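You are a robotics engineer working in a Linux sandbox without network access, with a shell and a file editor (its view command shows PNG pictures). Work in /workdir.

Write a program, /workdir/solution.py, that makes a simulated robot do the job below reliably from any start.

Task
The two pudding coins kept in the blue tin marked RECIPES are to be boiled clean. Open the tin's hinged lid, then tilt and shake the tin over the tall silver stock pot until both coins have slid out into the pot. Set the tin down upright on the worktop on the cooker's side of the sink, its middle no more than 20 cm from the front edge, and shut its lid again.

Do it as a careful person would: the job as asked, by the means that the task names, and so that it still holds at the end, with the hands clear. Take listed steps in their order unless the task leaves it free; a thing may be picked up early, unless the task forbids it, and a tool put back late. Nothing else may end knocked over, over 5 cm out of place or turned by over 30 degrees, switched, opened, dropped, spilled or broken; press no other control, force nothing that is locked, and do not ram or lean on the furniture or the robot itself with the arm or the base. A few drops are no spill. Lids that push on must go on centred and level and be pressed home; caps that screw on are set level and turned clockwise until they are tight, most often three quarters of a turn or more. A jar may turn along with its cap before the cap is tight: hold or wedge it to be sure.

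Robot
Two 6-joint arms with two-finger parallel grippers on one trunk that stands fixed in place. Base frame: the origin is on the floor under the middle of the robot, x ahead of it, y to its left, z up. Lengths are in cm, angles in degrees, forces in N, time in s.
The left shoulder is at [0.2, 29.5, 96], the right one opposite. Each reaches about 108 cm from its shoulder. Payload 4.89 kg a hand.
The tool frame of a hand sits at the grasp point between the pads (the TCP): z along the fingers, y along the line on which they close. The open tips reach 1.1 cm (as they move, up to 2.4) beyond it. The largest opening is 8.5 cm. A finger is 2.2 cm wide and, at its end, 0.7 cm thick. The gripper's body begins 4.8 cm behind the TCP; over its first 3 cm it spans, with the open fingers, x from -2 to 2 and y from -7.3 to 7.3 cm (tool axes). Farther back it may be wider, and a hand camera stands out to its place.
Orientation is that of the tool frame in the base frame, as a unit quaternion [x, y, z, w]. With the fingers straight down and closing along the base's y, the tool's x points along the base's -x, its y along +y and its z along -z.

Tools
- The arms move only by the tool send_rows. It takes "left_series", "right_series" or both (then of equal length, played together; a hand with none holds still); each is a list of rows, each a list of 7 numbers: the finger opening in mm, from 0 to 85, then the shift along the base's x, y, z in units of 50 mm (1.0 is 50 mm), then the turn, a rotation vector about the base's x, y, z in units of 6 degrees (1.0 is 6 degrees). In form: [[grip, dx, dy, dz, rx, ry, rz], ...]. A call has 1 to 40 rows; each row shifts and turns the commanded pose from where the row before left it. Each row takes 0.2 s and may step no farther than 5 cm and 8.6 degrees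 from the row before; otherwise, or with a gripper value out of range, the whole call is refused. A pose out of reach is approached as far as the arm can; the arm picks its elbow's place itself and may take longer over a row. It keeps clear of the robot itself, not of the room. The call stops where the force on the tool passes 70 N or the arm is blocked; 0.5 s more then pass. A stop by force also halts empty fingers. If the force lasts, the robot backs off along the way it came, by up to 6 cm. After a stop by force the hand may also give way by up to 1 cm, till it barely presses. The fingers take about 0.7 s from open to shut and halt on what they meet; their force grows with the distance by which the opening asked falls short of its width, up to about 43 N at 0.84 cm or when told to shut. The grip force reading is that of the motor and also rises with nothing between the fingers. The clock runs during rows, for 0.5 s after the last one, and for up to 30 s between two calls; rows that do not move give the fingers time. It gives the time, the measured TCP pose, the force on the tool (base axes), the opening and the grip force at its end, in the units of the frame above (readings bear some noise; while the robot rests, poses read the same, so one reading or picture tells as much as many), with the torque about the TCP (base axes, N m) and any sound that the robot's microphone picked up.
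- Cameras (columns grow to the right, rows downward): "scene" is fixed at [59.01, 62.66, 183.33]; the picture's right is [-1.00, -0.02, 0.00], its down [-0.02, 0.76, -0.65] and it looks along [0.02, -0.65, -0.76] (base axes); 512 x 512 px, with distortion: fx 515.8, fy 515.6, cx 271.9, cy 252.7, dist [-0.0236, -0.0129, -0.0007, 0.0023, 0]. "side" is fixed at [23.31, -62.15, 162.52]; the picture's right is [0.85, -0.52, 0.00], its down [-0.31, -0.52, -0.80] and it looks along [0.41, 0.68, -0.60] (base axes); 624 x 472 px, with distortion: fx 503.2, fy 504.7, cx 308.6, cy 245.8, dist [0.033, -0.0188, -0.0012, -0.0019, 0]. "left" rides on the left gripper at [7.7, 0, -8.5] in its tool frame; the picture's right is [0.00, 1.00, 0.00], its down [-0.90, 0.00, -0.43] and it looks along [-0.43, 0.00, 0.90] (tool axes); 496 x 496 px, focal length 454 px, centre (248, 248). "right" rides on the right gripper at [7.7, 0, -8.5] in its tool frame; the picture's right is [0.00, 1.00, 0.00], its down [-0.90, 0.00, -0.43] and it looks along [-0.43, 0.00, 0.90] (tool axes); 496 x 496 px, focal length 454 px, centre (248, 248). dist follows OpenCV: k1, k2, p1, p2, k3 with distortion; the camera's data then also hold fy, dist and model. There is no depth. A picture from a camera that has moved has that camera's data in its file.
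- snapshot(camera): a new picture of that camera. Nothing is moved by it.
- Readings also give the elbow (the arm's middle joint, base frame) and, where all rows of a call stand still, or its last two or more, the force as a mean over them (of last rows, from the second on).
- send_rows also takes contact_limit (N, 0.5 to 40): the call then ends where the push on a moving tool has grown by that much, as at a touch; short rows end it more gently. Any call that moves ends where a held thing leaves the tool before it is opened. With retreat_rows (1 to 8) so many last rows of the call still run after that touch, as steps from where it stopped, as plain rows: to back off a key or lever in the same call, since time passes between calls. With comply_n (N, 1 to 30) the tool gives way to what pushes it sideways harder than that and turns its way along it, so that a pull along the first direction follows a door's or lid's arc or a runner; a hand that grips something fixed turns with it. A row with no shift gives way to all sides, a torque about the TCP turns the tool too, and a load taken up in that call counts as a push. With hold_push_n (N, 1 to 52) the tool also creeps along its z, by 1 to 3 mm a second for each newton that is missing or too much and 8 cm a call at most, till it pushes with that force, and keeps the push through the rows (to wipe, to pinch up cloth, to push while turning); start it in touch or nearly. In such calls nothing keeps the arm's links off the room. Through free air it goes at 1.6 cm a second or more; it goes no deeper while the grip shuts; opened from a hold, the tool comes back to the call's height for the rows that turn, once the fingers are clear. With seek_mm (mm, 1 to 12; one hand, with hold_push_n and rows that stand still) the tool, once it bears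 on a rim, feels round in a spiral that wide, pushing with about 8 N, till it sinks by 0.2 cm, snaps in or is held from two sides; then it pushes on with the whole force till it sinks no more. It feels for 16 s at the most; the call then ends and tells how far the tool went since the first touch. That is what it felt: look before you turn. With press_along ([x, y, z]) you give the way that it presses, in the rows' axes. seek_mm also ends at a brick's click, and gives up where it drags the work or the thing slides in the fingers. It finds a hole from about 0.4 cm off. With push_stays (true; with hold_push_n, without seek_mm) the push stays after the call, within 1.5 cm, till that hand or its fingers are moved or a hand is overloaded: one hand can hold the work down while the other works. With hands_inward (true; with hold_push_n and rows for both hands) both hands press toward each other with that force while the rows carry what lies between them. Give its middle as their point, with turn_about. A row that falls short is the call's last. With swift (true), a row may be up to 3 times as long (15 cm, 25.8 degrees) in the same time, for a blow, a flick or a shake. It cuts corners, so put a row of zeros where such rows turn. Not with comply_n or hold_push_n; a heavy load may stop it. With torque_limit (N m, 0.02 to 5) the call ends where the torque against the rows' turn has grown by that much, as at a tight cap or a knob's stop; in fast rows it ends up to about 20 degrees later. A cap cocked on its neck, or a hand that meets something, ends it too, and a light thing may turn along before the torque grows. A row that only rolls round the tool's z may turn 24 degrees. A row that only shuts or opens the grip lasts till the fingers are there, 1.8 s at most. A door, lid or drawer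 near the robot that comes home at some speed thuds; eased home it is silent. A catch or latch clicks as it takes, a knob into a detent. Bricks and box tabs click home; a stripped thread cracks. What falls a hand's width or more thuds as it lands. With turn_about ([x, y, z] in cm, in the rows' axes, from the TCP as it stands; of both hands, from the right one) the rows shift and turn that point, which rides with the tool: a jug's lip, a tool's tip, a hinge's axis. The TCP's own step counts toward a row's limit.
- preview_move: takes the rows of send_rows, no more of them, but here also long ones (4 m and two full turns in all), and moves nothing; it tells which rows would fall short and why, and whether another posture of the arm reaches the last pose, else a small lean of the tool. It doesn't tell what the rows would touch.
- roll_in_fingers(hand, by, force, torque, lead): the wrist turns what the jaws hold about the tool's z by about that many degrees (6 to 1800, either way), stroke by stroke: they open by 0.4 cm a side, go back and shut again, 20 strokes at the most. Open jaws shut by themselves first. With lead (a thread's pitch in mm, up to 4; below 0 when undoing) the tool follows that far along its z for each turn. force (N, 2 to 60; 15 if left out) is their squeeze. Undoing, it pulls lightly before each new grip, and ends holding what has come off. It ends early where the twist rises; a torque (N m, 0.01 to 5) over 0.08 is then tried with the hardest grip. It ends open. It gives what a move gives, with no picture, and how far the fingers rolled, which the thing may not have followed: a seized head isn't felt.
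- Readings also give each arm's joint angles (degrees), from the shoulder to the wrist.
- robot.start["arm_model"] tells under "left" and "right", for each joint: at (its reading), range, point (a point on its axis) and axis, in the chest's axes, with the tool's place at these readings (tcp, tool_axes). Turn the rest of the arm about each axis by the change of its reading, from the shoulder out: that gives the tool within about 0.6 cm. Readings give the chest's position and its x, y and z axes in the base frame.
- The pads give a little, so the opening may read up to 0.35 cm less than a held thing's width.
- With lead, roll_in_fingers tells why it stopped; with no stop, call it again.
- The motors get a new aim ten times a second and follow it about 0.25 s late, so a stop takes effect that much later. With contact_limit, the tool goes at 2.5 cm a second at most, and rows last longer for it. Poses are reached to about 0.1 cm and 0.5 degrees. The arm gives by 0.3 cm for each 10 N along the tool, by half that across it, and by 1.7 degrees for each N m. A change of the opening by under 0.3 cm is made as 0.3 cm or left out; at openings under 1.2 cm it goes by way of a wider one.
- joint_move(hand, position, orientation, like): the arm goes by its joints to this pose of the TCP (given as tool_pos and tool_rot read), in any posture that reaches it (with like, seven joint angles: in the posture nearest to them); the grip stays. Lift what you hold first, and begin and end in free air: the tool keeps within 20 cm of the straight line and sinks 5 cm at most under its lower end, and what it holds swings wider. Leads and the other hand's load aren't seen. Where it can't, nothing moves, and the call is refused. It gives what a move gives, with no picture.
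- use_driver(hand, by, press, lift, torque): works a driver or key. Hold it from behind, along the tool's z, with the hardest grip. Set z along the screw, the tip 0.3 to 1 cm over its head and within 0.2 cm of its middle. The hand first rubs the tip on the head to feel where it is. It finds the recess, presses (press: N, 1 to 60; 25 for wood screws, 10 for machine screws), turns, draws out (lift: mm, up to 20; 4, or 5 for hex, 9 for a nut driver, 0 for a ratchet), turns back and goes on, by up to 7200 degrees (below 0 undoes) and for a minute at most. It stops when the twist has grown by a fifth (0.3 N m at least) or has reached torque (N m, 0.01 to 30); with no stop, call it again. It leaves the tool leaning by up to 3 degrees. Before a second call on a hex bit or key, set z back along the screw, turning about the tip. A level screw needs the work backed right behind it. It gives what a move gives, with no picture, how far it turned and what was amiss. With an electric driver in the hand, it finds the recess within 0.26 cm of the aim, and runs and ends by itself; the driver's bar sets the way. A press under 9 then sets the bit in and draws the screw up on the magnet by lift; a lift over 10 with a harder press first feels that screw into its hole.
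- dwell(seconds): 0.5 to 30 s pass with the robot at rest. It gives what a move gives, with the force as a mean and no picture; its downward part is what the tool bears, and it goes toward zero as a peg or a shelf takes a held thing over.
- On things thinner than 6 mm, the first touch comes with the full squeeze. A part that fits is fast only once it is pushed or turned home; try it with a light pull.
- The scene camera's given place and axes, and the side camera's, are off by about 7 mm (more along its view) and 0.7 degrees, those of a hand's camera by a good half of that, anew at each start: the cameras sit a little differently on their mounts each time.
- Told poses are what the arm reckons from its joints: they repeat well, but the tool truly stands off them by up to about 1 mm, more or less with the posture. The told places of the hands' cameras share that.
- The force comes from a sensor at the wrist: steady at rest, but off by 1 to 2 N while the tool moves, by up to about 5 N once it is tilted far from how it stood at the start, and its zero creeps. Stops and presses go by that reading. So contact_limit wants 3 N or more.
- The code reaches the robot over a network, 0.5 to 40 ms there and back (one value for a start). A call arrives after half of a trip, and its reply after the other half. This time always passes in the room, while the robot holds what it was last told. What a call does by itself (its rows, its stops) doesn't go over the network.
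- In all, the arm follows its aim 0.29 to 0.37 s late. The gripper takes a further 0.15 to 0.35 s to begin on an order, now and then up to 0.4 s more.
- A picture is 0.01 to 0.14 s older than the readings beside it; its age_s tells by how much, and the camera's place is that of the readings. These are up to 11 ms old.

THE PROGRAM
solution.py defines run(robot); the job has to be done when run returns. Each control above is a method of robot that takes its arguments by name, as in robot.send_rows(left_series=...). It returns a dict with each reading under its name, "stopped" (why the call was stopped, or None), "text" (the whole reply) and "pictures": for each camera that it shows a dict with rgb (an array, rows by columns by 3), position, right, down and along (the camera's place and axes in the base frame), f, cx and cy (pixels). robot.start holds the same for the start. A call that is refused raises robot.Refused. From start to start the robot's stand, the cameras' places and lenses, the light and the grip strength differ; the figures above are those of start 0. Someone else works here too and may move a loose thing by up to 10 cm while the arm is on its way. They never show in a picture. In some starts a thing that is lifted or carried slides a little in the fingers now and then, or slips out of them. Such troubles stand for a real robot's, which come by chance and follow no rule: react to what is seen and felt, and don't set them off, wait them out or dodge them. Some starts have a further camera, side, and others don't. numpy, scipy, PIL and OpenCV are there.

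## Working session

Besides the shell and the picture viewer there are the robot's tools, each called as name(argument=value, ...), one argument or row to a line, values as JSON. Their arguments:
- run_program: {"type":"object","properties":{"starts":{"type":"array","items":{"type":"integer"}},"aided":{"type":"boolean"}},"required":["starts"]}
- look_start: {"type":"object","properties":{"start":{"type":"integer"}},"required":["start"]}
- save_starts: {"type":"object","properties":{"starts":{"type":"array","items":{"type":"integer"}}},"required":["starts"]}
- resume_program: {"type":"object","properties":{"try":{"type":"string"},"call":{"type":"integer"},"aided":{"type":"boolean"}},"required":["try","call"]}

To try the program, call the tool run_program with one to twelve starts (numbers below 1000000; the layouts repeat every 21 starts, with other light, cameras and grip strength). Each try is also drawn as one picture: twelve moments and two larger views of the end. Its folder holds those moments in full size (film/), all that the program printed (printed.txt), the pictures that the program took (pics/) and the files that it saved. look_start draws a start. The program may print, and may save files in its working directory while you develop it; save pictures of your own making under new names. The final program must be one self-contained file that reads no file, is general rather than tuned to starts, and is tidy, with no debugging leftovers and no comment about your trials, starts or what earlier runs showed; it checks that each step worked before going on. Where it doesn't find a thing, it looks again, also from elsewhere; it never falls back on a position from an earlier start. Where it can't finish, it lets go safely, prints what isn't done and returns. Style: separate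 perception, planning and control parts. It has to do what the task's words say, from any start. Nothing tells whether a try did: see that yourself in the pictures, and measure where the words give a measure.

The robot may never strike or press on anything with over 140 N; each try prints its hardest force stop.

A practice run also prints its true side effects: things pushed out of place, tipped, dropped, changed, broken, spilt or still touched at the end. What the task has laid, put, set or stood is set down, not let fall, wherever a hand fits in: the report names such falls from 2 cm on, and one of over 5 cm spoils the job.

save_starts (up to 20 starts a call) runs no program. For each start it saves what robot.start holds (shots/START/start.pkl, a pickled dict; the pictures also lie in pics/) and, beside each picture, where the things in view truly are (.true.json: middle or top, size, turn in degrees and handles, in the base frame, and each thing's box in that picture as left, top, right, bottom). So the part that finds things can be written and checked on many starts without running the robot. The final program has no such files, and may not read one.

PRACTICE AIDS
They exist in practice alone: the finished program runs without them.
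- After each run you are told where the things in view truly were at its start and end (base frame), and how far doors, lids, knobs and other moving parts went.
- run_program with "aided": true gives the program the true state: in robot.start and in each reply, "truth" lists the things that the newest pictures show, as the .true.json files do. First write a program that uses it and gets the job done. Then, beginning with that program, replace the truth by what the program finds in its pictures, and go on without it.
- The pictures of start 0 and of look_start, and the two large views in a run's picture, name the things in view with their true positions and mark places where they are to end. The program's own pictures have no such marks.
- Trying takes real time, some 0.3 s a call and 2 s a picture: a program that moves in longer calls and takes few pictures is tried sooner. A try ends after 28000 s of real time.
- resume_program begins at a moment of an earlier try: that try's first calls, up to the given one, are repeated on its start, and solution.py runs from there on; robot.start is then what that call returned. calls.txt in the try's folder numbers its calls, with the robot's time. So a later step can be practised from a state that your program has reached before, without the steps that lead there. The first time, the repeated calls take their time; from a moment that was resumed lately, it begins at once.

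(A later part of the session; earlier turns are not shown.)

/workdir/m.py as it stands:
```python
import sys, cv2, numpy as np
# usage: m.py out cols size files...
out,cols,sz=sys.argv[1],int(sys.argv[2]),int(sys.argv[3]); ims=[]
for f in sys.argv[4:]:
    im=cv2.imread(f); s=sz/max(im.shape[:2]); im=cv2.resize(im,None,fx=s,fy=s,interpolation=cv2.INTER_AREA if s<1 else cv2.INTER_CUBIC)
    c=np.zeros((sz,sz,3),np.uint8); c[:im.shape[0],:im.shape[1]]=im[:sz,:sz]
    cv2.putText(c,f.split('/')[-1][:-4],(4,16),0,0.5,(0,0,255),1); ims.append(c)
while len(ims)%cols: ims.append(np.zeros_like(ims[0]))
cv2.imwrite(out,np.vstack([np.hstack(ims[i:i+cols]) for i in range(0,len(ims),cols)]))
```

run_program(
  starts=[1,2,3,4,5,6],
  aided=true,
)

```text
start 1: the program ran to its end; ended at 97 s after 77 calls; force stops 0; side effects: none; picture: runs/008_start1/film.png
truly, at the start (base frame, cm): recipes tin lid middle [50.8, -15.0, 97.8], turned to -0.0 degrees (shut 0.0, open 105.0); recipes tin middle [51.0, -15.0, 93.7], turned -90.0 degrees; stock pot middle [76.0, 17.8, 104.7], turned -46.0 degrees; sink bench top [51.0, -7.0, 90.0], turned -90.0 degrees
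truly, at the end (base frame, cm): recipes tin lid middle [50.8, -10.0, 97.8], turned to -0.0 degrees (shut 0.0, open 105.0); recipes tin middle [51.1, -10.0, 93.7], turned -90.0 degrees; stock pot middle [76.0, 17.8, 104.7], turned -46.0 degrees; coin middle [68.4, 24.0, 93.6], turned -10.0 degrees; coin middle [72.2, 23.9, 93.6], turned 46.0 degrees; sink bench top [51.0, -7.0, 90.0], turned -90.0 degrees; dinner plate middle [74.5, 15.2, 91.9], turned -90.0 degrees; dinner plate middle [74.5, 15.2, 91.2], turned -90.0 degrees; front right ring dial middle [84.5, 50.3, 105.8], turned to 0.0 degrees (shut 0.0, open 210.0); steel pan middle [74.5, -11.3, 95.6], turned -90.0 degrees
truly, parts that move: recipes tin lid turns from 0 (shut) to 105 (open) degrees: -0 at the start, -0 to 105 on the way, -0 at the end; back right ring dial turns from 0 (shut) to 210 (open) degrees: 0 at the start, 0 to 0 on the way, 0 at the end; front right ring dial turns from 0 (shut) to 210 (open) degrees: 0 at the start, 0 to 0 on the way, 0 at the end
id 105.0 tin [74.4, 20.7, 136.7] 42.0 127 []
      in hand [ 1.43 -8.36  0.5 ] pot [76.0, 17.8, 104.7]
t 52.0 l [69.6, 16.04, 141.86] F [-1.0, -1.2, -5.2] op 0.32 31.1 None []
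   TRUTH shaken lid 105.0 tin [74.4, 20.7, 136.7] 42.0 128 []
      in hand [ 1.43 -8.31  0.49] pot [76.0, 17.8, 104.7]
t 60.8 l [50.61, 8.11, 124.71] F [-0.8, -1.5, -2.5] op 0.32 31.2 None []
t 63.9 l [51.82, -1.63, 97.96] F [-1.3, -1.0, -2.8] op 0.32 31.4 None []
   TRUTH down lid 105.0 tin [51.0, -10.0, 96.6] -90.0 0 []
      in hand [ 1.43 -8.37  0.67] pot [76.0, 17.8, 104.7]
t 67.0 l [51.84, -1.59, 95.05] F [-0.8, -1.3, -1.9] op 0.29 31.4 stopped in row 12 (left hand): the force on the tool changed by as much as was asked; the commanded pose now lies on the row's line, as far along as the tool got ["stopped in row 12 (left hand): the force on the tool changed by as much as was asked; the commanded pose now lies on the row's line, as far along as the tool got"]
   TRUTH touched lid 105.0 tin [51.1, -10.0, 93.8] -90.0 0 []
      in hand [ 1.38 -8.4   0.62] pot [76.0, 17.8, 104.7]
t 68.6 l [51.85, -1.58, 95.06] F [-0.7, -1.3, -0.4] op 4.0 0.0 None []
t 70.7 l [44.99, -1.61, 104.88] F [-1.1, -1.5, -1.0] op 4.0 0.0 None []
t 76.8 l [42.83, -10.02, 115.01] F [-0.9, -0.6, -0.1] op 4.0 0.1 None []
   TRUTH released lid 105.0 tin [51.1, -10.0, 93.7] -90.0 0 []
      in hand [ 0.42 -0.09 22.85] pot [76.0, 17.8, 104.7]
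t 80.2 l [57.79, -9.98, 115.37] F [-0.5, -0.7, 0.1] op 3.49 0.0 None []
   TRUTH precage lid 105.0 tin [51.1, -10.0, 93.7] -90.0 0 []
      in hand [  0.05 -13.58  18.16] pot [76.0, 17.8, 104.7]
t 82.2 l [59.78, -9.98, 109.7] F [-0.8, -1.3, -0.2] op 3.49 0.0 None []
   TRUTH caged lid 105.0 tin [51.1, -10.0, 93.7] -90.0 0 []
      in hand [  0.07 -13.65  12.04] pot [76.0, 17.8, 104.7]
t 88.2 l [43.52, -9.97, 97.74] F [-1.5, -2.4, -0.8] op 3.49 0.1 None ['heard: thud']
   TRUTH closed lid -0.0 tin [51.1, -10.0, 93.7] -90.0 0 []
      in hand [-0.05  0.28  8.58] pot [76.0, 17.8, 104.7]
t 92.5 l [39.1, -10.03, 115.01] F [-0.9, -0.6, -0.5] op 3.49 0.0 None []
   TRUTH end lid -0.0 tin [51.1, -10.0, 93.7] -90.0 0 []
      in hand [ 4.12 -0.08 24.11] pot [76.0, 17.8, 104.7]
t 95.5 l [64.01, 17.83, 130.28] F [-0.2, -1.3, 0.1] op 8.51 0.1 None []
t 96.8 l [72.0, 17.78, 126.35] F [-0.7, -1.2, -0.2] op 8.51 0.1 None []
   TRUTH pot lid -0.0 tin [51.1, -10.0, 93.7] -90.0 0 [([68.4, 24.0, 93.6], 180), ([72.2, 23.9, 93.6], 0)]
      in hand [-38.42  23.01  16.42] pot [76.0, 17.8, 104.7]

start 2: the program ran to its end; ended at 98 s after 77 calls; force stops 0; side effects: none; picture: runs/008_start2/film.png
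truly, at the start (base frame, cm): recipes tin lid middle [55.8, -15.0, 97.8], turned to -0.0 degrees (shut 0.0, open 105.0); recipes tin middle [56.0, -15.0, 93.7], turned -90.0 degrees; stock pot middle [81.0, 17.8, 104.7], turned -46.0 degrees; sink bench top [56.0, -7.0, 90.0], turned -90.0 degrees
truly, at the end (base frame, cm): recipes tin lid middle [55.9, -10.0, 97.8], turned to -0.0 degrees (shut 0.0, open 105.0); recipes tin middle [56.1, -10.0, 93.7], turned -90.0 degrees; stock pot middle [81.0, 17.8, 104.7], turned -46.0 degrees; coin middle [70.9, 20.3, 93.6], turned 6.0 degrees; coin middle [78.2, 12.0, 94.7], turned -36.0 degrees; sink bench top [56.0, -7.0, 90.0], turned -90.0 degrees; dinner plate middle [79.5, 15.2, 91.9], turned -90.0 degrees; dinner plate middle [79.5, 15.2, 91.2], turned -90.0 degrees; front right ring dial middle [89.5, 50.3, 105.8], turned to 0.0 degrees (shut 0.0, open 210.0); steel pan middle [79.5, -11.3, 95.6], turned -90.0 degrees
truly, parts that move: recipes tin lid turns from 0 (shut) to 105 (open) degrees: -0 at the start, -0 to 105 on the way, -0 at the end; front right ring dial turns from 0 (shut) to 210 (open) degrees: 0 at the start, 0 to 0 on the way, 0 at the end
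d 105.0 tin [79.4, 20.7, 136.6] 42.0 128 [([78.2, 12.0, 94.7], 90)]
      in hand [ 1.29 -8.39  0.46] pot [81.0, 17.8, 104.7]
t 61.9 l [55.62, 8.15, 124.69] F [0.0, 1.0, -2.4] op 0.33 27.3 None []
t 65.0 l [56.85, -1.59, 98.08] F [-0.5, 0.4, -2.4] op 0.33 27.4 None []
   TRUTH down lid 105.0 tin [56.1, -10.0, 96.8] -90.0 0 [([78.2, 12.0, 94.7], 90)]
      in hand [ 1.36 -8.41  0.65] pot [81.0, 17.8, 104.7]
t 68.3 l [56.88, -1.63, 95.01] F [-0.4, -0.7, -1.7] op 0.28 27.8 stopped in row 13 (left hand): the force on the tool changed by as much as was asked; the commanded pose now lies on the row's line, as far along as the tool got ["stopped in row 13 (left hand): the force on the tool changed by as much as was asked; the commanded pose now lies on the row's line, as far along as the tool got"]
   TRUTH touched lid 105.0 tin [56.1, -10.0, 93.8] -90.0 0 [([78.2, 12.0, 94.7], 90)]
      in hand [ 1.34 -8.37  0.56] pot [81.0, 17.8, 104.7]
t 70.0 l [56.84, -1.62, 94.98] F [-0.4, 0.4, -0.5] op 4.0 0.0 None []
t 71.9 l [49.92, -1.55, 104.81] F [0.2, 0.3, -0.5] op 4.0 0.0 None []
t 78.0 l [47.97, -10.04, 115.06] F [-0.5, 0.0, 0.0] op 4.0 0.0 None []
   TRUTH released lid 105.0 tin [56.1, -10.0, 93.7] -90.0 0 [([78.2, 12.0, 94.7], 90)]
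      in hand [ 0.32 -0.13 22.85] pot [81.0, 17.8, 104.7]
t 81.5 l [62.77, -10.05, 115.31] F [-0.6, 0.1, 0.2] op 3.48 0.1 None []
   TRUTH precage lid 105.0 tin [56.1, -10.0, 93.7] -90.0 0 [([78.2, 12.0, 94.7], 90)]
      in hand [  0.09 -13.57  18.09] pot [81.0, 17.8, 104.7]
t 83.5 l [64.77, -10.0, 109.76] F [-0.3, 0.3, 0.3] op 3.48 0.0 None []
   TRUTH caged lid 105.0 tin [56.1, -10.0, 93.7] -90.0 0 [([78.2, 12.0, 94.7], 90)]
      in hand [  0.06 -13.68  12.08] pot [81.0, 17.8, 104.7]
t 89.6 l [48.61, -9.93, 97.67] F [0.2, 0.4, 0.4] op 3.48 0.1 None ['heard: thud']
   TRUTH closed lid -0.0 tin [56.1, -10.0, 93.7] -90.0 0 [([78.2, 12.0, 94.7], 90)]
      in hand [-0.04  0.29  8.47] pot [81.0, 17.8, 104.7]
t 93.8 l [44.07, -10.02, 115.04] F [-0.6, 0.6, -0.4] op 3.48 0.0 None []
   TRUTH end lid -0.0 tin [56.1, -10.0, 93.7] -90.0 0 [([78.2, 12.0, 94.7], 90)]
      in hand [ 3.990e+00 -2.000e-02  2.417e+01] pot [81.0, 17.8, 104.7]
t 96.9 l [69.11, 17.83, 130.3] F [-1.2, -0.1, 0.1] op 8.53 0.0 None []
t 98.2 l [76.98, 17.77, 126.32] F [-0.4, 0.4, 0.1] op 8.53 0.0 None []
   TRUTH pot lid -0.0 tin [56.1, -10.0, 93.7] -90.0 0 [([70.9, 20.3, 93.6], 180), ([78.2, 12.0, 94.7], 90)]
      in hand [-38.31  23.07  16.48] pot [81.0, 17.8, 104.7]

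start 3: the program ran to its end; ended at 93 s after 77 calls; force stops 0; side effects: none; picture: runs/008_start3/film.png
truly, at the start (base frame, cm): recipes tin lid middle [60.8, -15.0, 97.8], turned to -0.0 degrees (shut 0.0, open 105.0); recipes tin middle [61.0, -15.0, 93.7], turned -90.0 degrees; stock pot middle [86.0, 17.8, 104.7], turned -46.0 degrees; sink bench top [61.0, -7.0, 90.0], turned -90.0 degrees
truly, at the end (base frame, cm): recipes tin lid middle [60.8, -10.0, 97.8], turned to -0.0 degrees (shut 0.0, open 105.0); recipes tin middle [61.0, -10.0, 93.7], turned -90.0 degrees; stock pot middle [86.0, 17.8, 104.7], turned -46.0 degrees; coin middle [82.4, 28.3, 93.6], turned -109.0 degrees; coin middle [79.1, 24.2, 93.6], turned 131.0 degrees; sink bench top [61.0, -7.0, 90.0], turned -90.0 degrees; back right ring dial middle [94.5, 42.8, 105.8], turned to 0.0 degrees (shut 0.0, open 210.0); dinner plate middle [84.5, 15.2, 91.9], turned -90.0 degrees; dinner plate middle [84.5, 15.2, 91.2], turned -90.0 degrees; front right ring dial middle [94.5, 50.3, 105.8], turned to 0.0 degrees (shut 0.0, open 210.0); steel pan middle [84.5, -11.3, 95.6], turned -90.0 degrees
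truly, parts that move: recipes tin lid turns from 0 (shut) to 105 (open) degrees: -0 at the start, -0 to 105 on the way, -0 at the end; back right ring dial turns from 0 (shut) to 210 (open) degrees: 0 at the start, 0 to 0 on the way, 0 at the end; front right ring dial turns from 0 (shut) to 210 (open) degrees: 0 at the start, 0 to 0 on the way, 0 at the end
 []
   TRUTH shaken lid 105.0 tin [84.4, 20.7, 136.7] 42.0 127 [([82.4, 28.3, 93.6], 180)]
      in hand [ 1.38 -8.29  0.61] pot [86.0, 17.8, 104.7]
t 58.9 l [60.58, 8.1, 124.74] F [1.9, 2.8, -1.9] op 0.31 37.2 None []
t 61.9 l [61.83, -1.62, 97.96] F [1.5, 3.6, -2.1] op 0.31 37.5 None []
   TRUTH down lid 105.0 tin [61.0, -10.1, 96.1] -90.0 1 [([82.4, 28.3, 93.6], 180)]
      in hand [ 1.75 -8.48  1.07] pot [86.0, 17.8, 104.7]
t 64.4 l [61.83, -1.6, 95.65] F [1.6, 3.3, -1.3] op 0.27 37.5 stopped in row 10 (left hand): the force on the tool changed by as much as was asked; the commanded pose now lies on the row's line, as far along as the tool got ["stopped in row 10 (left hand): the force on the tool changed by as much as was asked; the commanded pose now lies on the row's line, as far along as the tool got"]
   TRUTH touched lid 105.0 tin [61.0, -10.0, 93.8] -90.0 1 [([82.4, 28.3, 93.6], 180)]
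      in hand [ 1.75 -8.39  1.07] pot [86.0, 17.8, 104.7]
t 65.8 l [61.82, -1.59, 95.65] F [1.6, 3.4, 0.7] op 4.01 0.0 None []
t 67.6 l [54.94, -1.54, 105.48] F [1.8, 3.6, 0.0] op 4.01 0.0 None []
t 73.6 l [52.99, -10.09, 114.97] F [1.1, 2.0, -0.3] op 4.01 0.0 None []
   TRUTH released lid 105.0 tin [61.0, -10.0, 93.7] -90.0 0 [([82.4, 28.3, 93.6], 180)]
      in hand [ 0.37 -0.17 22.72] pot [86.0, 17.8, 104.7]
t 76.9 l [67.65, -10.01, 115.41] F [0.3, 2.1, 0.6] op 3.47 0.1 None []
   TRUTH precage lid 105.0 tin [61.0, -10.0, 93.7] -90.0 0 [([82.4, 28.3, 93.6], 180)]
      in hand [ -0.09 -13.61  18.18] pot [86.0, 17.8, 104.7]
t 78.9 l [69.7, -9.93, 109.76] F [0.4, 2.5, 0.7] op 3.47 0.0 None []
   TRUTH caged lid 105.0 tin [61.0, -10.0, 93.7] -90.0 0 [([82.4, 28.3, 93.6], 180)]
      in hand [ -0.05 -13.71  12.07] pot [86.0, 17.8, 104.7]
t 84.7 l [53.4, -10.0, 97.68] F [3.6, 5.6, 1.1] op 3.47 0.0 None ['heard: thud']
   TRUTH closed lid -0.0 tin [61.0, -10.0, 93.7] -90.0 0 [([82.4, 28.3, 93.6], 180)]
      in hand [-0.03  0.39  8.57] pot [86.0, 17.8, 104.7]
t 88.7 l [49.04, -9.98, 114.97] F [0.6, 2.2, -0.4] op 3.47 0.0 None []
   TRUTH end lid -0.0 tin [61.0, -10.0, 93.7] -90.0 0 [([82.4, 28.3, 93.6], 180)]
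      in hand [ 3.95 -0.03 24.08] pot [86.0, 17.8, 104.7]
t 91.6 l [74.03, 17.8, 130.3] F [0.9, 1.4, 0.1] op 8.53 0.1 None []
t 92.8 l [82.0, 17.77, 126.37] F [1.3, 2.8, 0.5] op 8.53 0.0 None []
   TRUTH pot lid -0.0 tin [61.0, -10.0, 93.7] -90.0 0 [([82.4, 28.3, 93.6], 180), ([79.1, 24.2, 93.6], 180)]
      in hand [-38.63  22.63  16.59] pot [86.0, 17.8, 104.7]

start 4: the program ran to its end; ended at 95 s after 77 calls; force stops 0; side effects: none; picture: runs/008_start4/film.png
truly, at the start (base frame, cm): recipes tin lid middle [50.8, -15.0, 97.8], turned to -0.0 degrees (shut 0.0, open 105.0); recipes tin middle [51.0, -15.0, 93.7], turned -90.0 degrees; stock pot middle [76.0, 17.8, 104.7], turned -46.0 degrees; sink bench top [51.0, -7.0, 90.0], turned -90.0 degrees
truly, at the end (base frame, cm): recipes tin lid middle [51.3, -9.9, 97.8], turned to -0.0 degrees (shut 0.0, open 105.0); recipes tin middle [51.5, -9.9, 93.7], turned -90.0 degrees; stock pot middle [76.0, 17.8, 104.7], turned -46.0 degrees; coin middle [86.4, 17.0, 93.6], turned -12.0 degrees; coin middle [68.4, 18.6, 93.6], turned 18.0 degrees; sink bench top [51.0, -7.0, 90.0], turned -90.0 degrees; back right ring dial middle [84.5, 42.8, 105.8], turned to 0.0 degrees (shut 0.0, open 210.0); dinner plate middle [74.5, 15.2, 91.9], turned -90.0 degrees; dinner plate middle [74.5, 15.2, 91.2], turned -90.0 degrees; front right ring dial middle [84.5, 50.3, 105.8], turned to 0.0 degrees (shut 0.0, open 210.0); steel pan middle [74.5, -11.3, 95.6], turned -90.0 degrees
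truly, parts that move: recipes tin lid turns from 0 (shut) to 105 (open) degrees: -0 at the start, -0 to 105 on the way, -0 at the end; back right ring dial turns from 0 (shut) to 210 (open) degrees: 0 at the start, 0 to 0 on the way, 0 at the end; front right ring dial turns from 0 (shut) to 210 (open) degrees: 0 at the start, 0 to 0 on the way, 0 at the end
-0.8] op 0.33 23.6 None []
t 63.5 l [51.81, -1.56, 98.08] F [-0.9, 0.1, -1.0] op 0.33 24.2 None []
   TRUTH down lid 105.0 tin [51.5, -9.9, 95.2] -90.0 2 [([86.4, 17.0, 93.6], 180), ([68.4, 18.6, 93.6], 180)]
      in hand [ 1.9  -8.33  2.2 ] pot [76.0, 17.8, 104.7]
t 65.6 l [51.81, -1.55, 96.57] F [0.3, -1.2, -0.8] op 0.29 23.3 stopped in row 8 (left hand): the force on the tool changed by as much as was asked; the commanded pose now lies on the row's line, as far along as the tool got ["stopped in row 8 (left hand): the force on the tool changed by as much as was asked; the commanded pose now lies on the row's line, as far along as the tool got"]
   TRUTH touched lid 105.0 tin [51.5, -9.9, 93.8] -90.0 0 [([86.4, 17.0, 93.6], 180), ([68.4, 18.6, 93.6], 180)]
      in hand [ 1.84 -8.34  2.11] pot [76.0, 17.8, 104.7]
t 67.0 l [51.83, -1.56, 96.59] F [0.2, -1.0, 0.5] op 4.0 0.2 None []
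t 69.1 l [44.96, -1.52, 106.44] F [-0.4, -0.9, 1.2] op 4.0 0.1 None []
t 74.9 l [43.02, -9.98, 115.06] F [0.0, -0.4, 0.6] op 4.0 0.0 None []
   TRUTH released lid 105.0 tin [51.5, -9.9, 93.7] -90.0 0 [([86.4, 17.0, 93.6], 180), ([68.4, 18.6, 93.6], 180)]
      in hand [ 0.69 -0.04 22.97] pot [76.0, 17.8, 104.7]
t 78.3 l [58.05, -9.89, 115.34] F [-0.6, -0.6, 0.8] op 3.48 0.1 None []
   TRUTH precage lid 105.0 tin [51.5, -9.9, 93.7] -90.0 0 [([86.4, 17.0, 93.6], 180), ([68.4, 18.6, 93.6], 180)]
      in hand [ -0.02 -13.57  18.09] pot [76.0, 17.8, 104.7]
t 80.4 l [60.26, -9.9, 109.77] F [0.0, -0.7, 0.6] op 3.48 0.2 None []
   TRUTH caged lid 105.0 tin [51.5, -9.9, 93.7] -90.0 0 [([86.4, 17.0, 93.6], 180), ([68.4, 18.6, 93.6], 180)]
      in hand [ -0.04 -13.75  12.08] pot [76.0, 17.8, 104.7]
t 86.3 l [43.94, -9.81, 97.64] F [0.2, -1.3, 2.4] op 3.48 0.2 None ['heard: thud']
   TRUTH closed lid -0.0 tin [51.5, -9.9, 93.7] -90.0 0 [([86.4, 17.0, 93.6], 180), ([68.4, 18.6, 93.6], 180)]
      in hand [-0.03  0.4   8.52] pot [76.0, 17.8, 104.7]
t 90.5 l [39.57, -9.95, 115.04] F [-0.6, -0.8, 0.0] op 3.48 0.1 None []
   TRUTH end lid -0.0 tin [51.5, -9.9, 93.7] -90.0 0 [([86.4, 17.0, 93.6], 180), ([68.4, 18.6, 93.6], 180)]
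      in hand [ 3.9  -0.08 24.14] pot [76.0, 17.8, 104.7]
t 93.2 l [63.95, 17.78, 130.34] F [0.0, -0.6, 1.4] op 8.52 0.2 None []
t 94.5 l [72.03, 17.77, 126.25] F [-0.2, -1.0, 1.9] op 8.52 0.1 None []
   TRUTH pot lid -0.0 tin [51.5, -9.9, 93.7] -90.0 0 [([86.4, 17.0, 93.6], 180), ([68.4, 18.6, 93.6], 180)]
      in hand [-37.98  22.79  16.87] pot [76.0, 17.8, 104.7]

start 5: the program ran to its end; ended at 95 s after 77 calls; force stops 0; side effects: none; picture: runs/008_start5/film.png
truly, at the start (base frame, cm): recipes tin lid middle [55.8, -15.0, 97.8], turned to -0.0 degrees (shut 0.0, open 105.0); recipes tin middle [56.0, -15.0, 93.7], turned -90.0 degrees; stock pot middle [81.0, 17.8, 104.7], turned -46.0 degrees; sink bench top [56.0, -7.0, 90.0], turned -90.0 degrees
truly, at the end (base frame, cm): recipes tin lid middle [55.8, -10.0, 97.8], turned to -0.0 degrees (shut 0.0, open 105.0); recipes tin middle [56.0, -10.0, 93.7], turned -90.0 degrees; stock pot middle [81.0, 17.8, 104.7], turned -46.0 degrees; coin middle [72.1, 19.7, 93.6], turned 177.0 degrees; coin middle [81.0, 20.1, 93.6], turned -172.0 degrees; sink bench top [56.0, -7.0, 90.0], turned -90.0 degrees; dinner plate middle [79.5, 15.2, 91.9], turned -90.0 degrees; dinner plate middle [79.5, 15.2, 91.2], turned -90.0 degrees; front right ring dial middle [89.5, 50.3, 105.8], turned to 0.0 degrees (shut 0.0, open 210.0); steel pan middle [79.5, -11.3, 95.6], turned -90.0 degrees
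truly, parts that move: recipes tin lid turns from 0 (shut) to 105 (open) degrees: -0 at the start, -0 to 105 on the way, -0 at the end; front right ring dial turns from 0 (shut) to 210 (open) degrees: 0 at the start, 0 to 0 on the way, 0 at the end
5.0 tin [79.4, 20.7, 136.6] 42.0 127 []
      in hand [ 1.32 -8.35  0.48] pot [81.0, 17.8, 104.7]
t 51.5 l [74.63, 16.11, 141.87] F [-5.1, -0.2, -1.4] op 0.3 31.1 None []
   TRUTH shaken lid 105.0 tin [79.4, 20.7, 136.6] 42.0 127 []
      in hand [ 1.26 -8.35  0.47] pot [81.0, 17.8, 104.7]
t 60.2 l [55.63, 8.1, 124.71] F [-0.8, 0.1, -2.1] op 0.3 31.6 None []
t 63.2 l [56.79, -1.62, 97.95] F [-0.5, 0.4, -2.2] op 0.3 31.7 None []
   TRUTH down lid 105.0 tin [56.1, -10.0, 96.7] -90.0 1 []
      in hand [ 1.31 -8.38  0.6 ] pot [81.0, 17.8, 104.7]
t 66.3 l [56.8, -1.62, 94.95] F [-0.5, 0.2, -1.1] op 0.27 32.1 stopped in row 12 (left hand): the force on the tool changed by as much as was asked; the commanded pose now lies on the row's line, as far along as the tool got ["stopped in row 12 (left hand): the force on the tool changed by as much as was asked; the commanded pose now lies on the row's line, as far along as the tool got"]
   TRUTH touched lid 105.0 tin [56.0, -10.0, 93.8] -90.0 0 []
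      in hand [ 1.3  -8.38  0.53] pot [81.0, 17.8, 104.7]
t 67.8 l [56.8, -1.62, 94.97] F [-0.3, 0.2, 1.0] op 3.99 0.0 None []
t 69.8 l [49.86, -1.55, 104.77] F [-0.5, 0.0, 0.0] op 3.99 0.1 None []
t 75.7 l [47.91, -10.0, 115.01] F [-0.7, 0.3, -0.3] op 3.99 0.0 None []
   TRUTH released lid 105.0 tin [56.0, -10.0, 93.7] -90.0 0 []
      in hand [ 2.500e-01 -2.000e-02  2.279e+01] pot [81.0, 17.8, 104.7]
t 79.1 l [62.6, -10.05, 115.42] F [-1.0, 0.7, 0.6] op 3.5 0.0 None []
   TRUTH precage lid 105.0 tin [56.0, -10.0, 93.7] -90.0 0 []
      in hand [  0.02 -13.72  18.09] pot [81.0, 17.8, 104.7]
t 81.2 l [64.69, -9.96, 109.75] F [-0.8, 0.5, 0.2] op 3.5 0.0 None []
   TRUTH caged lid 105.0 tin [56.0, -10.0, 93.7] -90.0 0 []
      in hand [ 1.000e-02 -1.359e+01  1.218e+01] pot [81.0, 17.8, 104.7]
t 87.1 l [48.44, -9.94, 97.68] F [-1.5, -0.4, 0.1] op 3.5 0.2 None ['heard: thud']
   TRUTH closed lid -0.0 tin [56.0, -10.0, 93.7] -90.0 0 []
      in hand [-0.05  0.32  8.54] pot [81.0, 17.8, 104.7]
t 91.2 l [44.08, -10.01, 115.07] F [-0.1, -0.5, 0.4] op 3.5 0.1 None []
   TRUTH end lid -0.0 tin [56.0, -10.0, 93.7] -90.0 0 []
      in hand [ 3.92 -0.12 24.15] pot [81.0, 17.8, 104.7]
t 94.1 l [69.1, 17.8, 130.17] F [-0.3, 0.0, 0.1] op 8.51 0.0 None []
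t 95.4 l [76.98, 17.78, 126.38] F [-0.9, 0.1, 0.3] op 8.51 0.1 None []
   TRUTH pot lid -0.0 tin [56.0, -10.0, 93.7] -90.0 0 [([72.1, 19.7, 93.6], 0), ([81.0, 20.1, 93.6], 180)]
      in hand [-38.54  22.93  16.39] pot [81.0, 17.8, 104.7]

start 6: the program ran to its end; ended at 97 s after 77 calls; force stops 0; side effects: none; picture: runs/008_start6/film.png
truly, at the start (base frame, cm): recipes tin lid middle [60.8, -15.0, 97.8], turned to -0.0 degrees (shut 0.0, open 105.0); recipes tin middle [61.0, -15.0, 93.7], turned -90.0 degrees; stock pot middle [86.0, 17.8, 104.7], turned -46.0 degrees; sink bench top [61.0, -7.0, 90.0], turned -90.0 degrees
truly, at the end (base frame, cm): recipes tin lid middle [61.3, -9.9, 97.8], turned to -0.0 degrees (shut 0.0, open 105.0); recipes tin middle [61.6, -9.9, 93.7], turned -90.0 degrees; stock pot middle [86.0, 17.8, 104.7], turned -46.0 degrees; coin middle [92.1, 28.7, 94.6], turned -6.0 degrees; coin middle [82.2, 27.2, 93.6], turned -158.0 degrees; sink bench top [61.0, -7.0, 90.0], turned -90.0 degrees; dinner plate middle [84.5, 15.2, 91.9], turned -90.0 degrees; dinner plate middle [84.5, 15.2, 91.2], turned -90.0 degrees; front right ring dial middle [94.5, 50.3, 105.8], turned to 0.0 degrees (shut 0.0, open 210.0); steel pan middle [84.5, -11.3, 95.6], turned -90.0 degrees
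truly, parts that move: recipes tin lid turns from 0 (shut) to 105 (open) degrees: -0 at the start, -0 to 105 on the way, -0 at the end; front right ring dial turns from 0 (shut) to 210 (open) degrees: 0 at the start, 0 to 0 on the way, 0 at the end
d, thud']
   TRUTH poured lid 105.0 tin [85.2, 20.4, 137.0] 43.0 127 []
      in hand [ 1.37 -8.29  1.45] pot [86.0, 17.8, 104.7]
t 52.6 l [79.65, 16.11, 141.83] F [3.4, -8.4, -0.6] op 0.31 30.4 None []
   TRUTH shaken lid 105.0 tin [85.2, 20.4, 137.0] 43.0 127 []
      in hand [ 1.36 -8.28  1.45] pot [86.0, 17.8, 104.7]
t 61.5 l [60.57, 8.09, 124.67] F [0.9, -0.9, -1.6] op 0.31 30.4 None []
t 64.6 l [61.8, -1.72, 98.08] F [0.8, -1.7, -1.9] op 0.31 30.7 None []
   TRUTH down lid 105.0 tin [61.5, -10.1, 95.5] -90.0 1 []
      in hand [ 1.79 -8.35  1.99] pot [86.0, 17.8, 104.7]
t 66.8 l [61.81, -1.58, 96.43] F [0.6, -1.6, -0.9] op 0.31 30.6 stopped in row 8 (left hand): the force on the tool changed by as much as was asked; the commanded pose now lies on the row's line, as far along as the tool got ["stopped in row 8 (left hand): the force on the tool changed by as much as was asked; the commanded pose now lies on the row's line, as far along as the tool got"]
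   TRUTH touched lid 105.0 tin [61.5, -10.0, 93.8] -90.0 1 []
      in hand [ 1.81 -8.39  2.06] pot [86.0, 17.8, 104.7]
t 68.4 l [61.81, -1.58, 96.45] F [0.9, -1.4, 0.3] op 4.02 0.1 None []
t 70.6 l [54.91, -1.55, 106.31] F [0.8, -1.6, 0.6] op 4.02 0.1 None []
t 76.7 l [53.01, -10.04, 114.99] F [0.5, -0.8, 0.4] op 4.02 0.1 None []
   TRUTH released lid 105.0 tin [61.6, -9.9, 93.7] -90.0 0 []
      in hand [ 0.68 -0.05 22.95] pot [86.0, 17.8, 104.7]
t 80.1 l [68.21, -9.92, 115.33] F [0.5, -0.4, 0.4] op 3.47 0.1 None []
   TRUTH precage lid 105.0 tin [61.6, -9.9, 93.7] -90.0 0 []
      in hand [  0.15 -13.57  18.1 ] pot [86.0, 17.8, 104.7]
t 82.2 l [70.33, -9.91, 109.83] F [0.6, -0.7, 0.3] op 3.47 0.0 None []
   TRUTH caged lid 105.0 tin [61.6, -9.9, 93.7] -90.0 0 []
      in hand [ -0.08 -13.75  12.14] pot [86.0, 17.8, 104.7]
t 88.2 l [54.02, -9.89, 97.64] F [1.8, -3.3, 0.5] op 3.47 0.1 None ['heard: thud']
   TRUTH closed lid -0.0 tin [61.6, -9.9, 93.7] -90.0 0 []
      in hand [0.02 0.39 8.53] pot [86.0, 17.8, 104.7]
t 92.6 l [49.57, -9.92, 115.02] F [0.5, -0.7, 0.1] op 3.47 0.1 None []
   TRUTH end lid -0.0 tin [61.6, -9.9, 93.7] -90.0 0 []
      in hand [ 4.   -0.11 24.15] pot [86.0, 17.8, 104.7]
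t 95.5 l [74.0, 17.8, 130.28] F [0.3, -0.4, -0.3] op 8.5 0.0 None []
t 96.8 l [81.98, 17.81, 126.39] F [0.9, -0.7, 0.1] op 8.5 0.1 None []
   TRUTH pot lid -0.0 tin [61.6, -9.9, 93.7] -90.0 0 [([92.1, 28.7, 94.6], 114), ([82.2, 27.2, 93.6], 180)]
      in hand [-38.07  22.65  17.02] pot [86.0, 17.8, 104.7]
```

```bash
cd /workdir; for r in 007_start0 008_start1 008_start2 008_start3 008_start4 008_start5 008_start6; do echo -n "$r: "; python3 - $r <<'E'
import sys,re
L=open(f'/workdir/runs/{sys.argv[1]}/printed.txt').read().split('\n')
for i,l in enumerate(L):
    m=re.match(r'\s+TRUTH (\w+) lid (\S+) tin (\[.*?\]) (\S+) (\S+)',l)
    if m and m[1] in('look','prehook','open','pregrasp'): print(m[3].replace(' ','')[1:-6],end=' ')
    if m and m[1] in('gripped','lifted','staged','over','poured','shaken','down'): print(m[1][:3],re.sub(r'\s+',',',L[i+1].split('[')[1].split(']')[0].strip()),end=' ')
print([ (l.split()[1],l.split('heard:')[1][:14]) for l in L if 'heard' in l])
E
done; P=runs/008_start4/pics; python3 m.py v/a.png 4 400 $(ls $P/*left.png | sed -n '5,13p;15,16p;19p') runs/008_start2/pics/$(ls runs/008_start2/pics | grep left.png | tail -1) runs/008_start6/pics/$(ls runs/008_start6/pics | grep left.png | tail -1) $(ls $P/*right.png | sed -n '7p;9p')
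```

```text
007_start0: 61.0,-15.0 61.0,-15.0 61.0,-15.0 61.0,-15.0 gri 1.32,-8.37,0.43 lif 1.38,-8.36,0.63 sta 1.34,-8.38,0.55 ove 1.26,-8.35,0.9 pou 0.71,-8.33,0.68 sha 0.72,-8.38,0.67 dow 0.94,-8.42,0.81 [('49.8', " thud, thud']"), ('88.2', " thud']")]
008_start1: 51.0,-15.0 51.0,-15.0 51.0,-15.0 51.0,-15.0 gri 1.45,-8.4,0.6 lif 1.5,-8.4,0.59 sta 1.46,-8.37,0.66 ove 1.41,-8.29,0.56 pou 1.43,-8.36,0.5 sha 1.43,-8.31,0.49 dow 1.43,-8.37,0.67 [('49.6', " thud, thud']"), ('88.2', " thud']")]
008_start2: 56.0,-15.0 56.0,-15.0 56.0,-15.0 56.0,-15.0 gri 1.37,-8.38,0.6 lif 1.34,-8.41,0.62 sta 1.32,-8.34,0.62 ove 1.34,-8.41,0.64 pou 1.27,-8.4,0.5 sha 1.29,-8.39,0.46 dow 1.36,-8.41,0.65 [('50.6', ' thud, thud, t'), ('89.6', " thud']")]
008_start3: 61.0,-15.0 61.0,-15.0 61.0,-15.0 61.0,-15.0 gri 1.39,-8.37,0.51 lif 1.44,-8.47,0.57 sta 1.45,-8.4,0.64 ove 1.3,-8.37,0.65 pou 1.28,-8.32,0.62 sha 1.38,-8.29,0.61 dow 1.75,-8.48,1.07 [('48.1', " thud, thud']"), ('84.7', " thud']")]
008_start4: 51.0,-15.0 51.0,-15.0 51.0,-15.0 51.0,-15.0 gri 1.35,-8.39,0.58 lif 1.43,-8.35,0.66 sta 1.34,-8.36,0.67 ove 1.48,-8.38,1.79 pou 1.45,-8.36,1.58 sha 1.39,-8.34,1.62 dow 1.9,-8.33,2.2 [('49.1', " thud, thud']"), ('86.3', " thud']")]
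008_start5: 56.0,-15.0 56.0,-15.0 56.0,-15.0 56.0,-15.0 gri 1.33,-8.31,0.58 lif 1.32,-8.37,0.63 sta 1.31,-8.36,0.66 ove 1.33,-8.39,0.59 pou 1.32,-8.35,0.48 sha 1.26,-8.35,0.47 dow 1.31,-8.38,0.6 [('49.2', " thud, thud']"), ('87.1', " thud']")]
008_start6: 61.0,-15.0 61.0,-15.0 61.0,-15.0 61.0,-15.0 gri 1.37,-8.34,0.57 lif 1.39,-8.33,0.6 sta 1.63,-8.39,0.92 ove 1.38,-8.35,1.48 pou 1.37,-8.29,1.45 sha 1.36,-8.28,1.45 dow 1.79,-8.35,1.99 [('50.2', " thud, thud']"), ('88.2', " thud']")]
```

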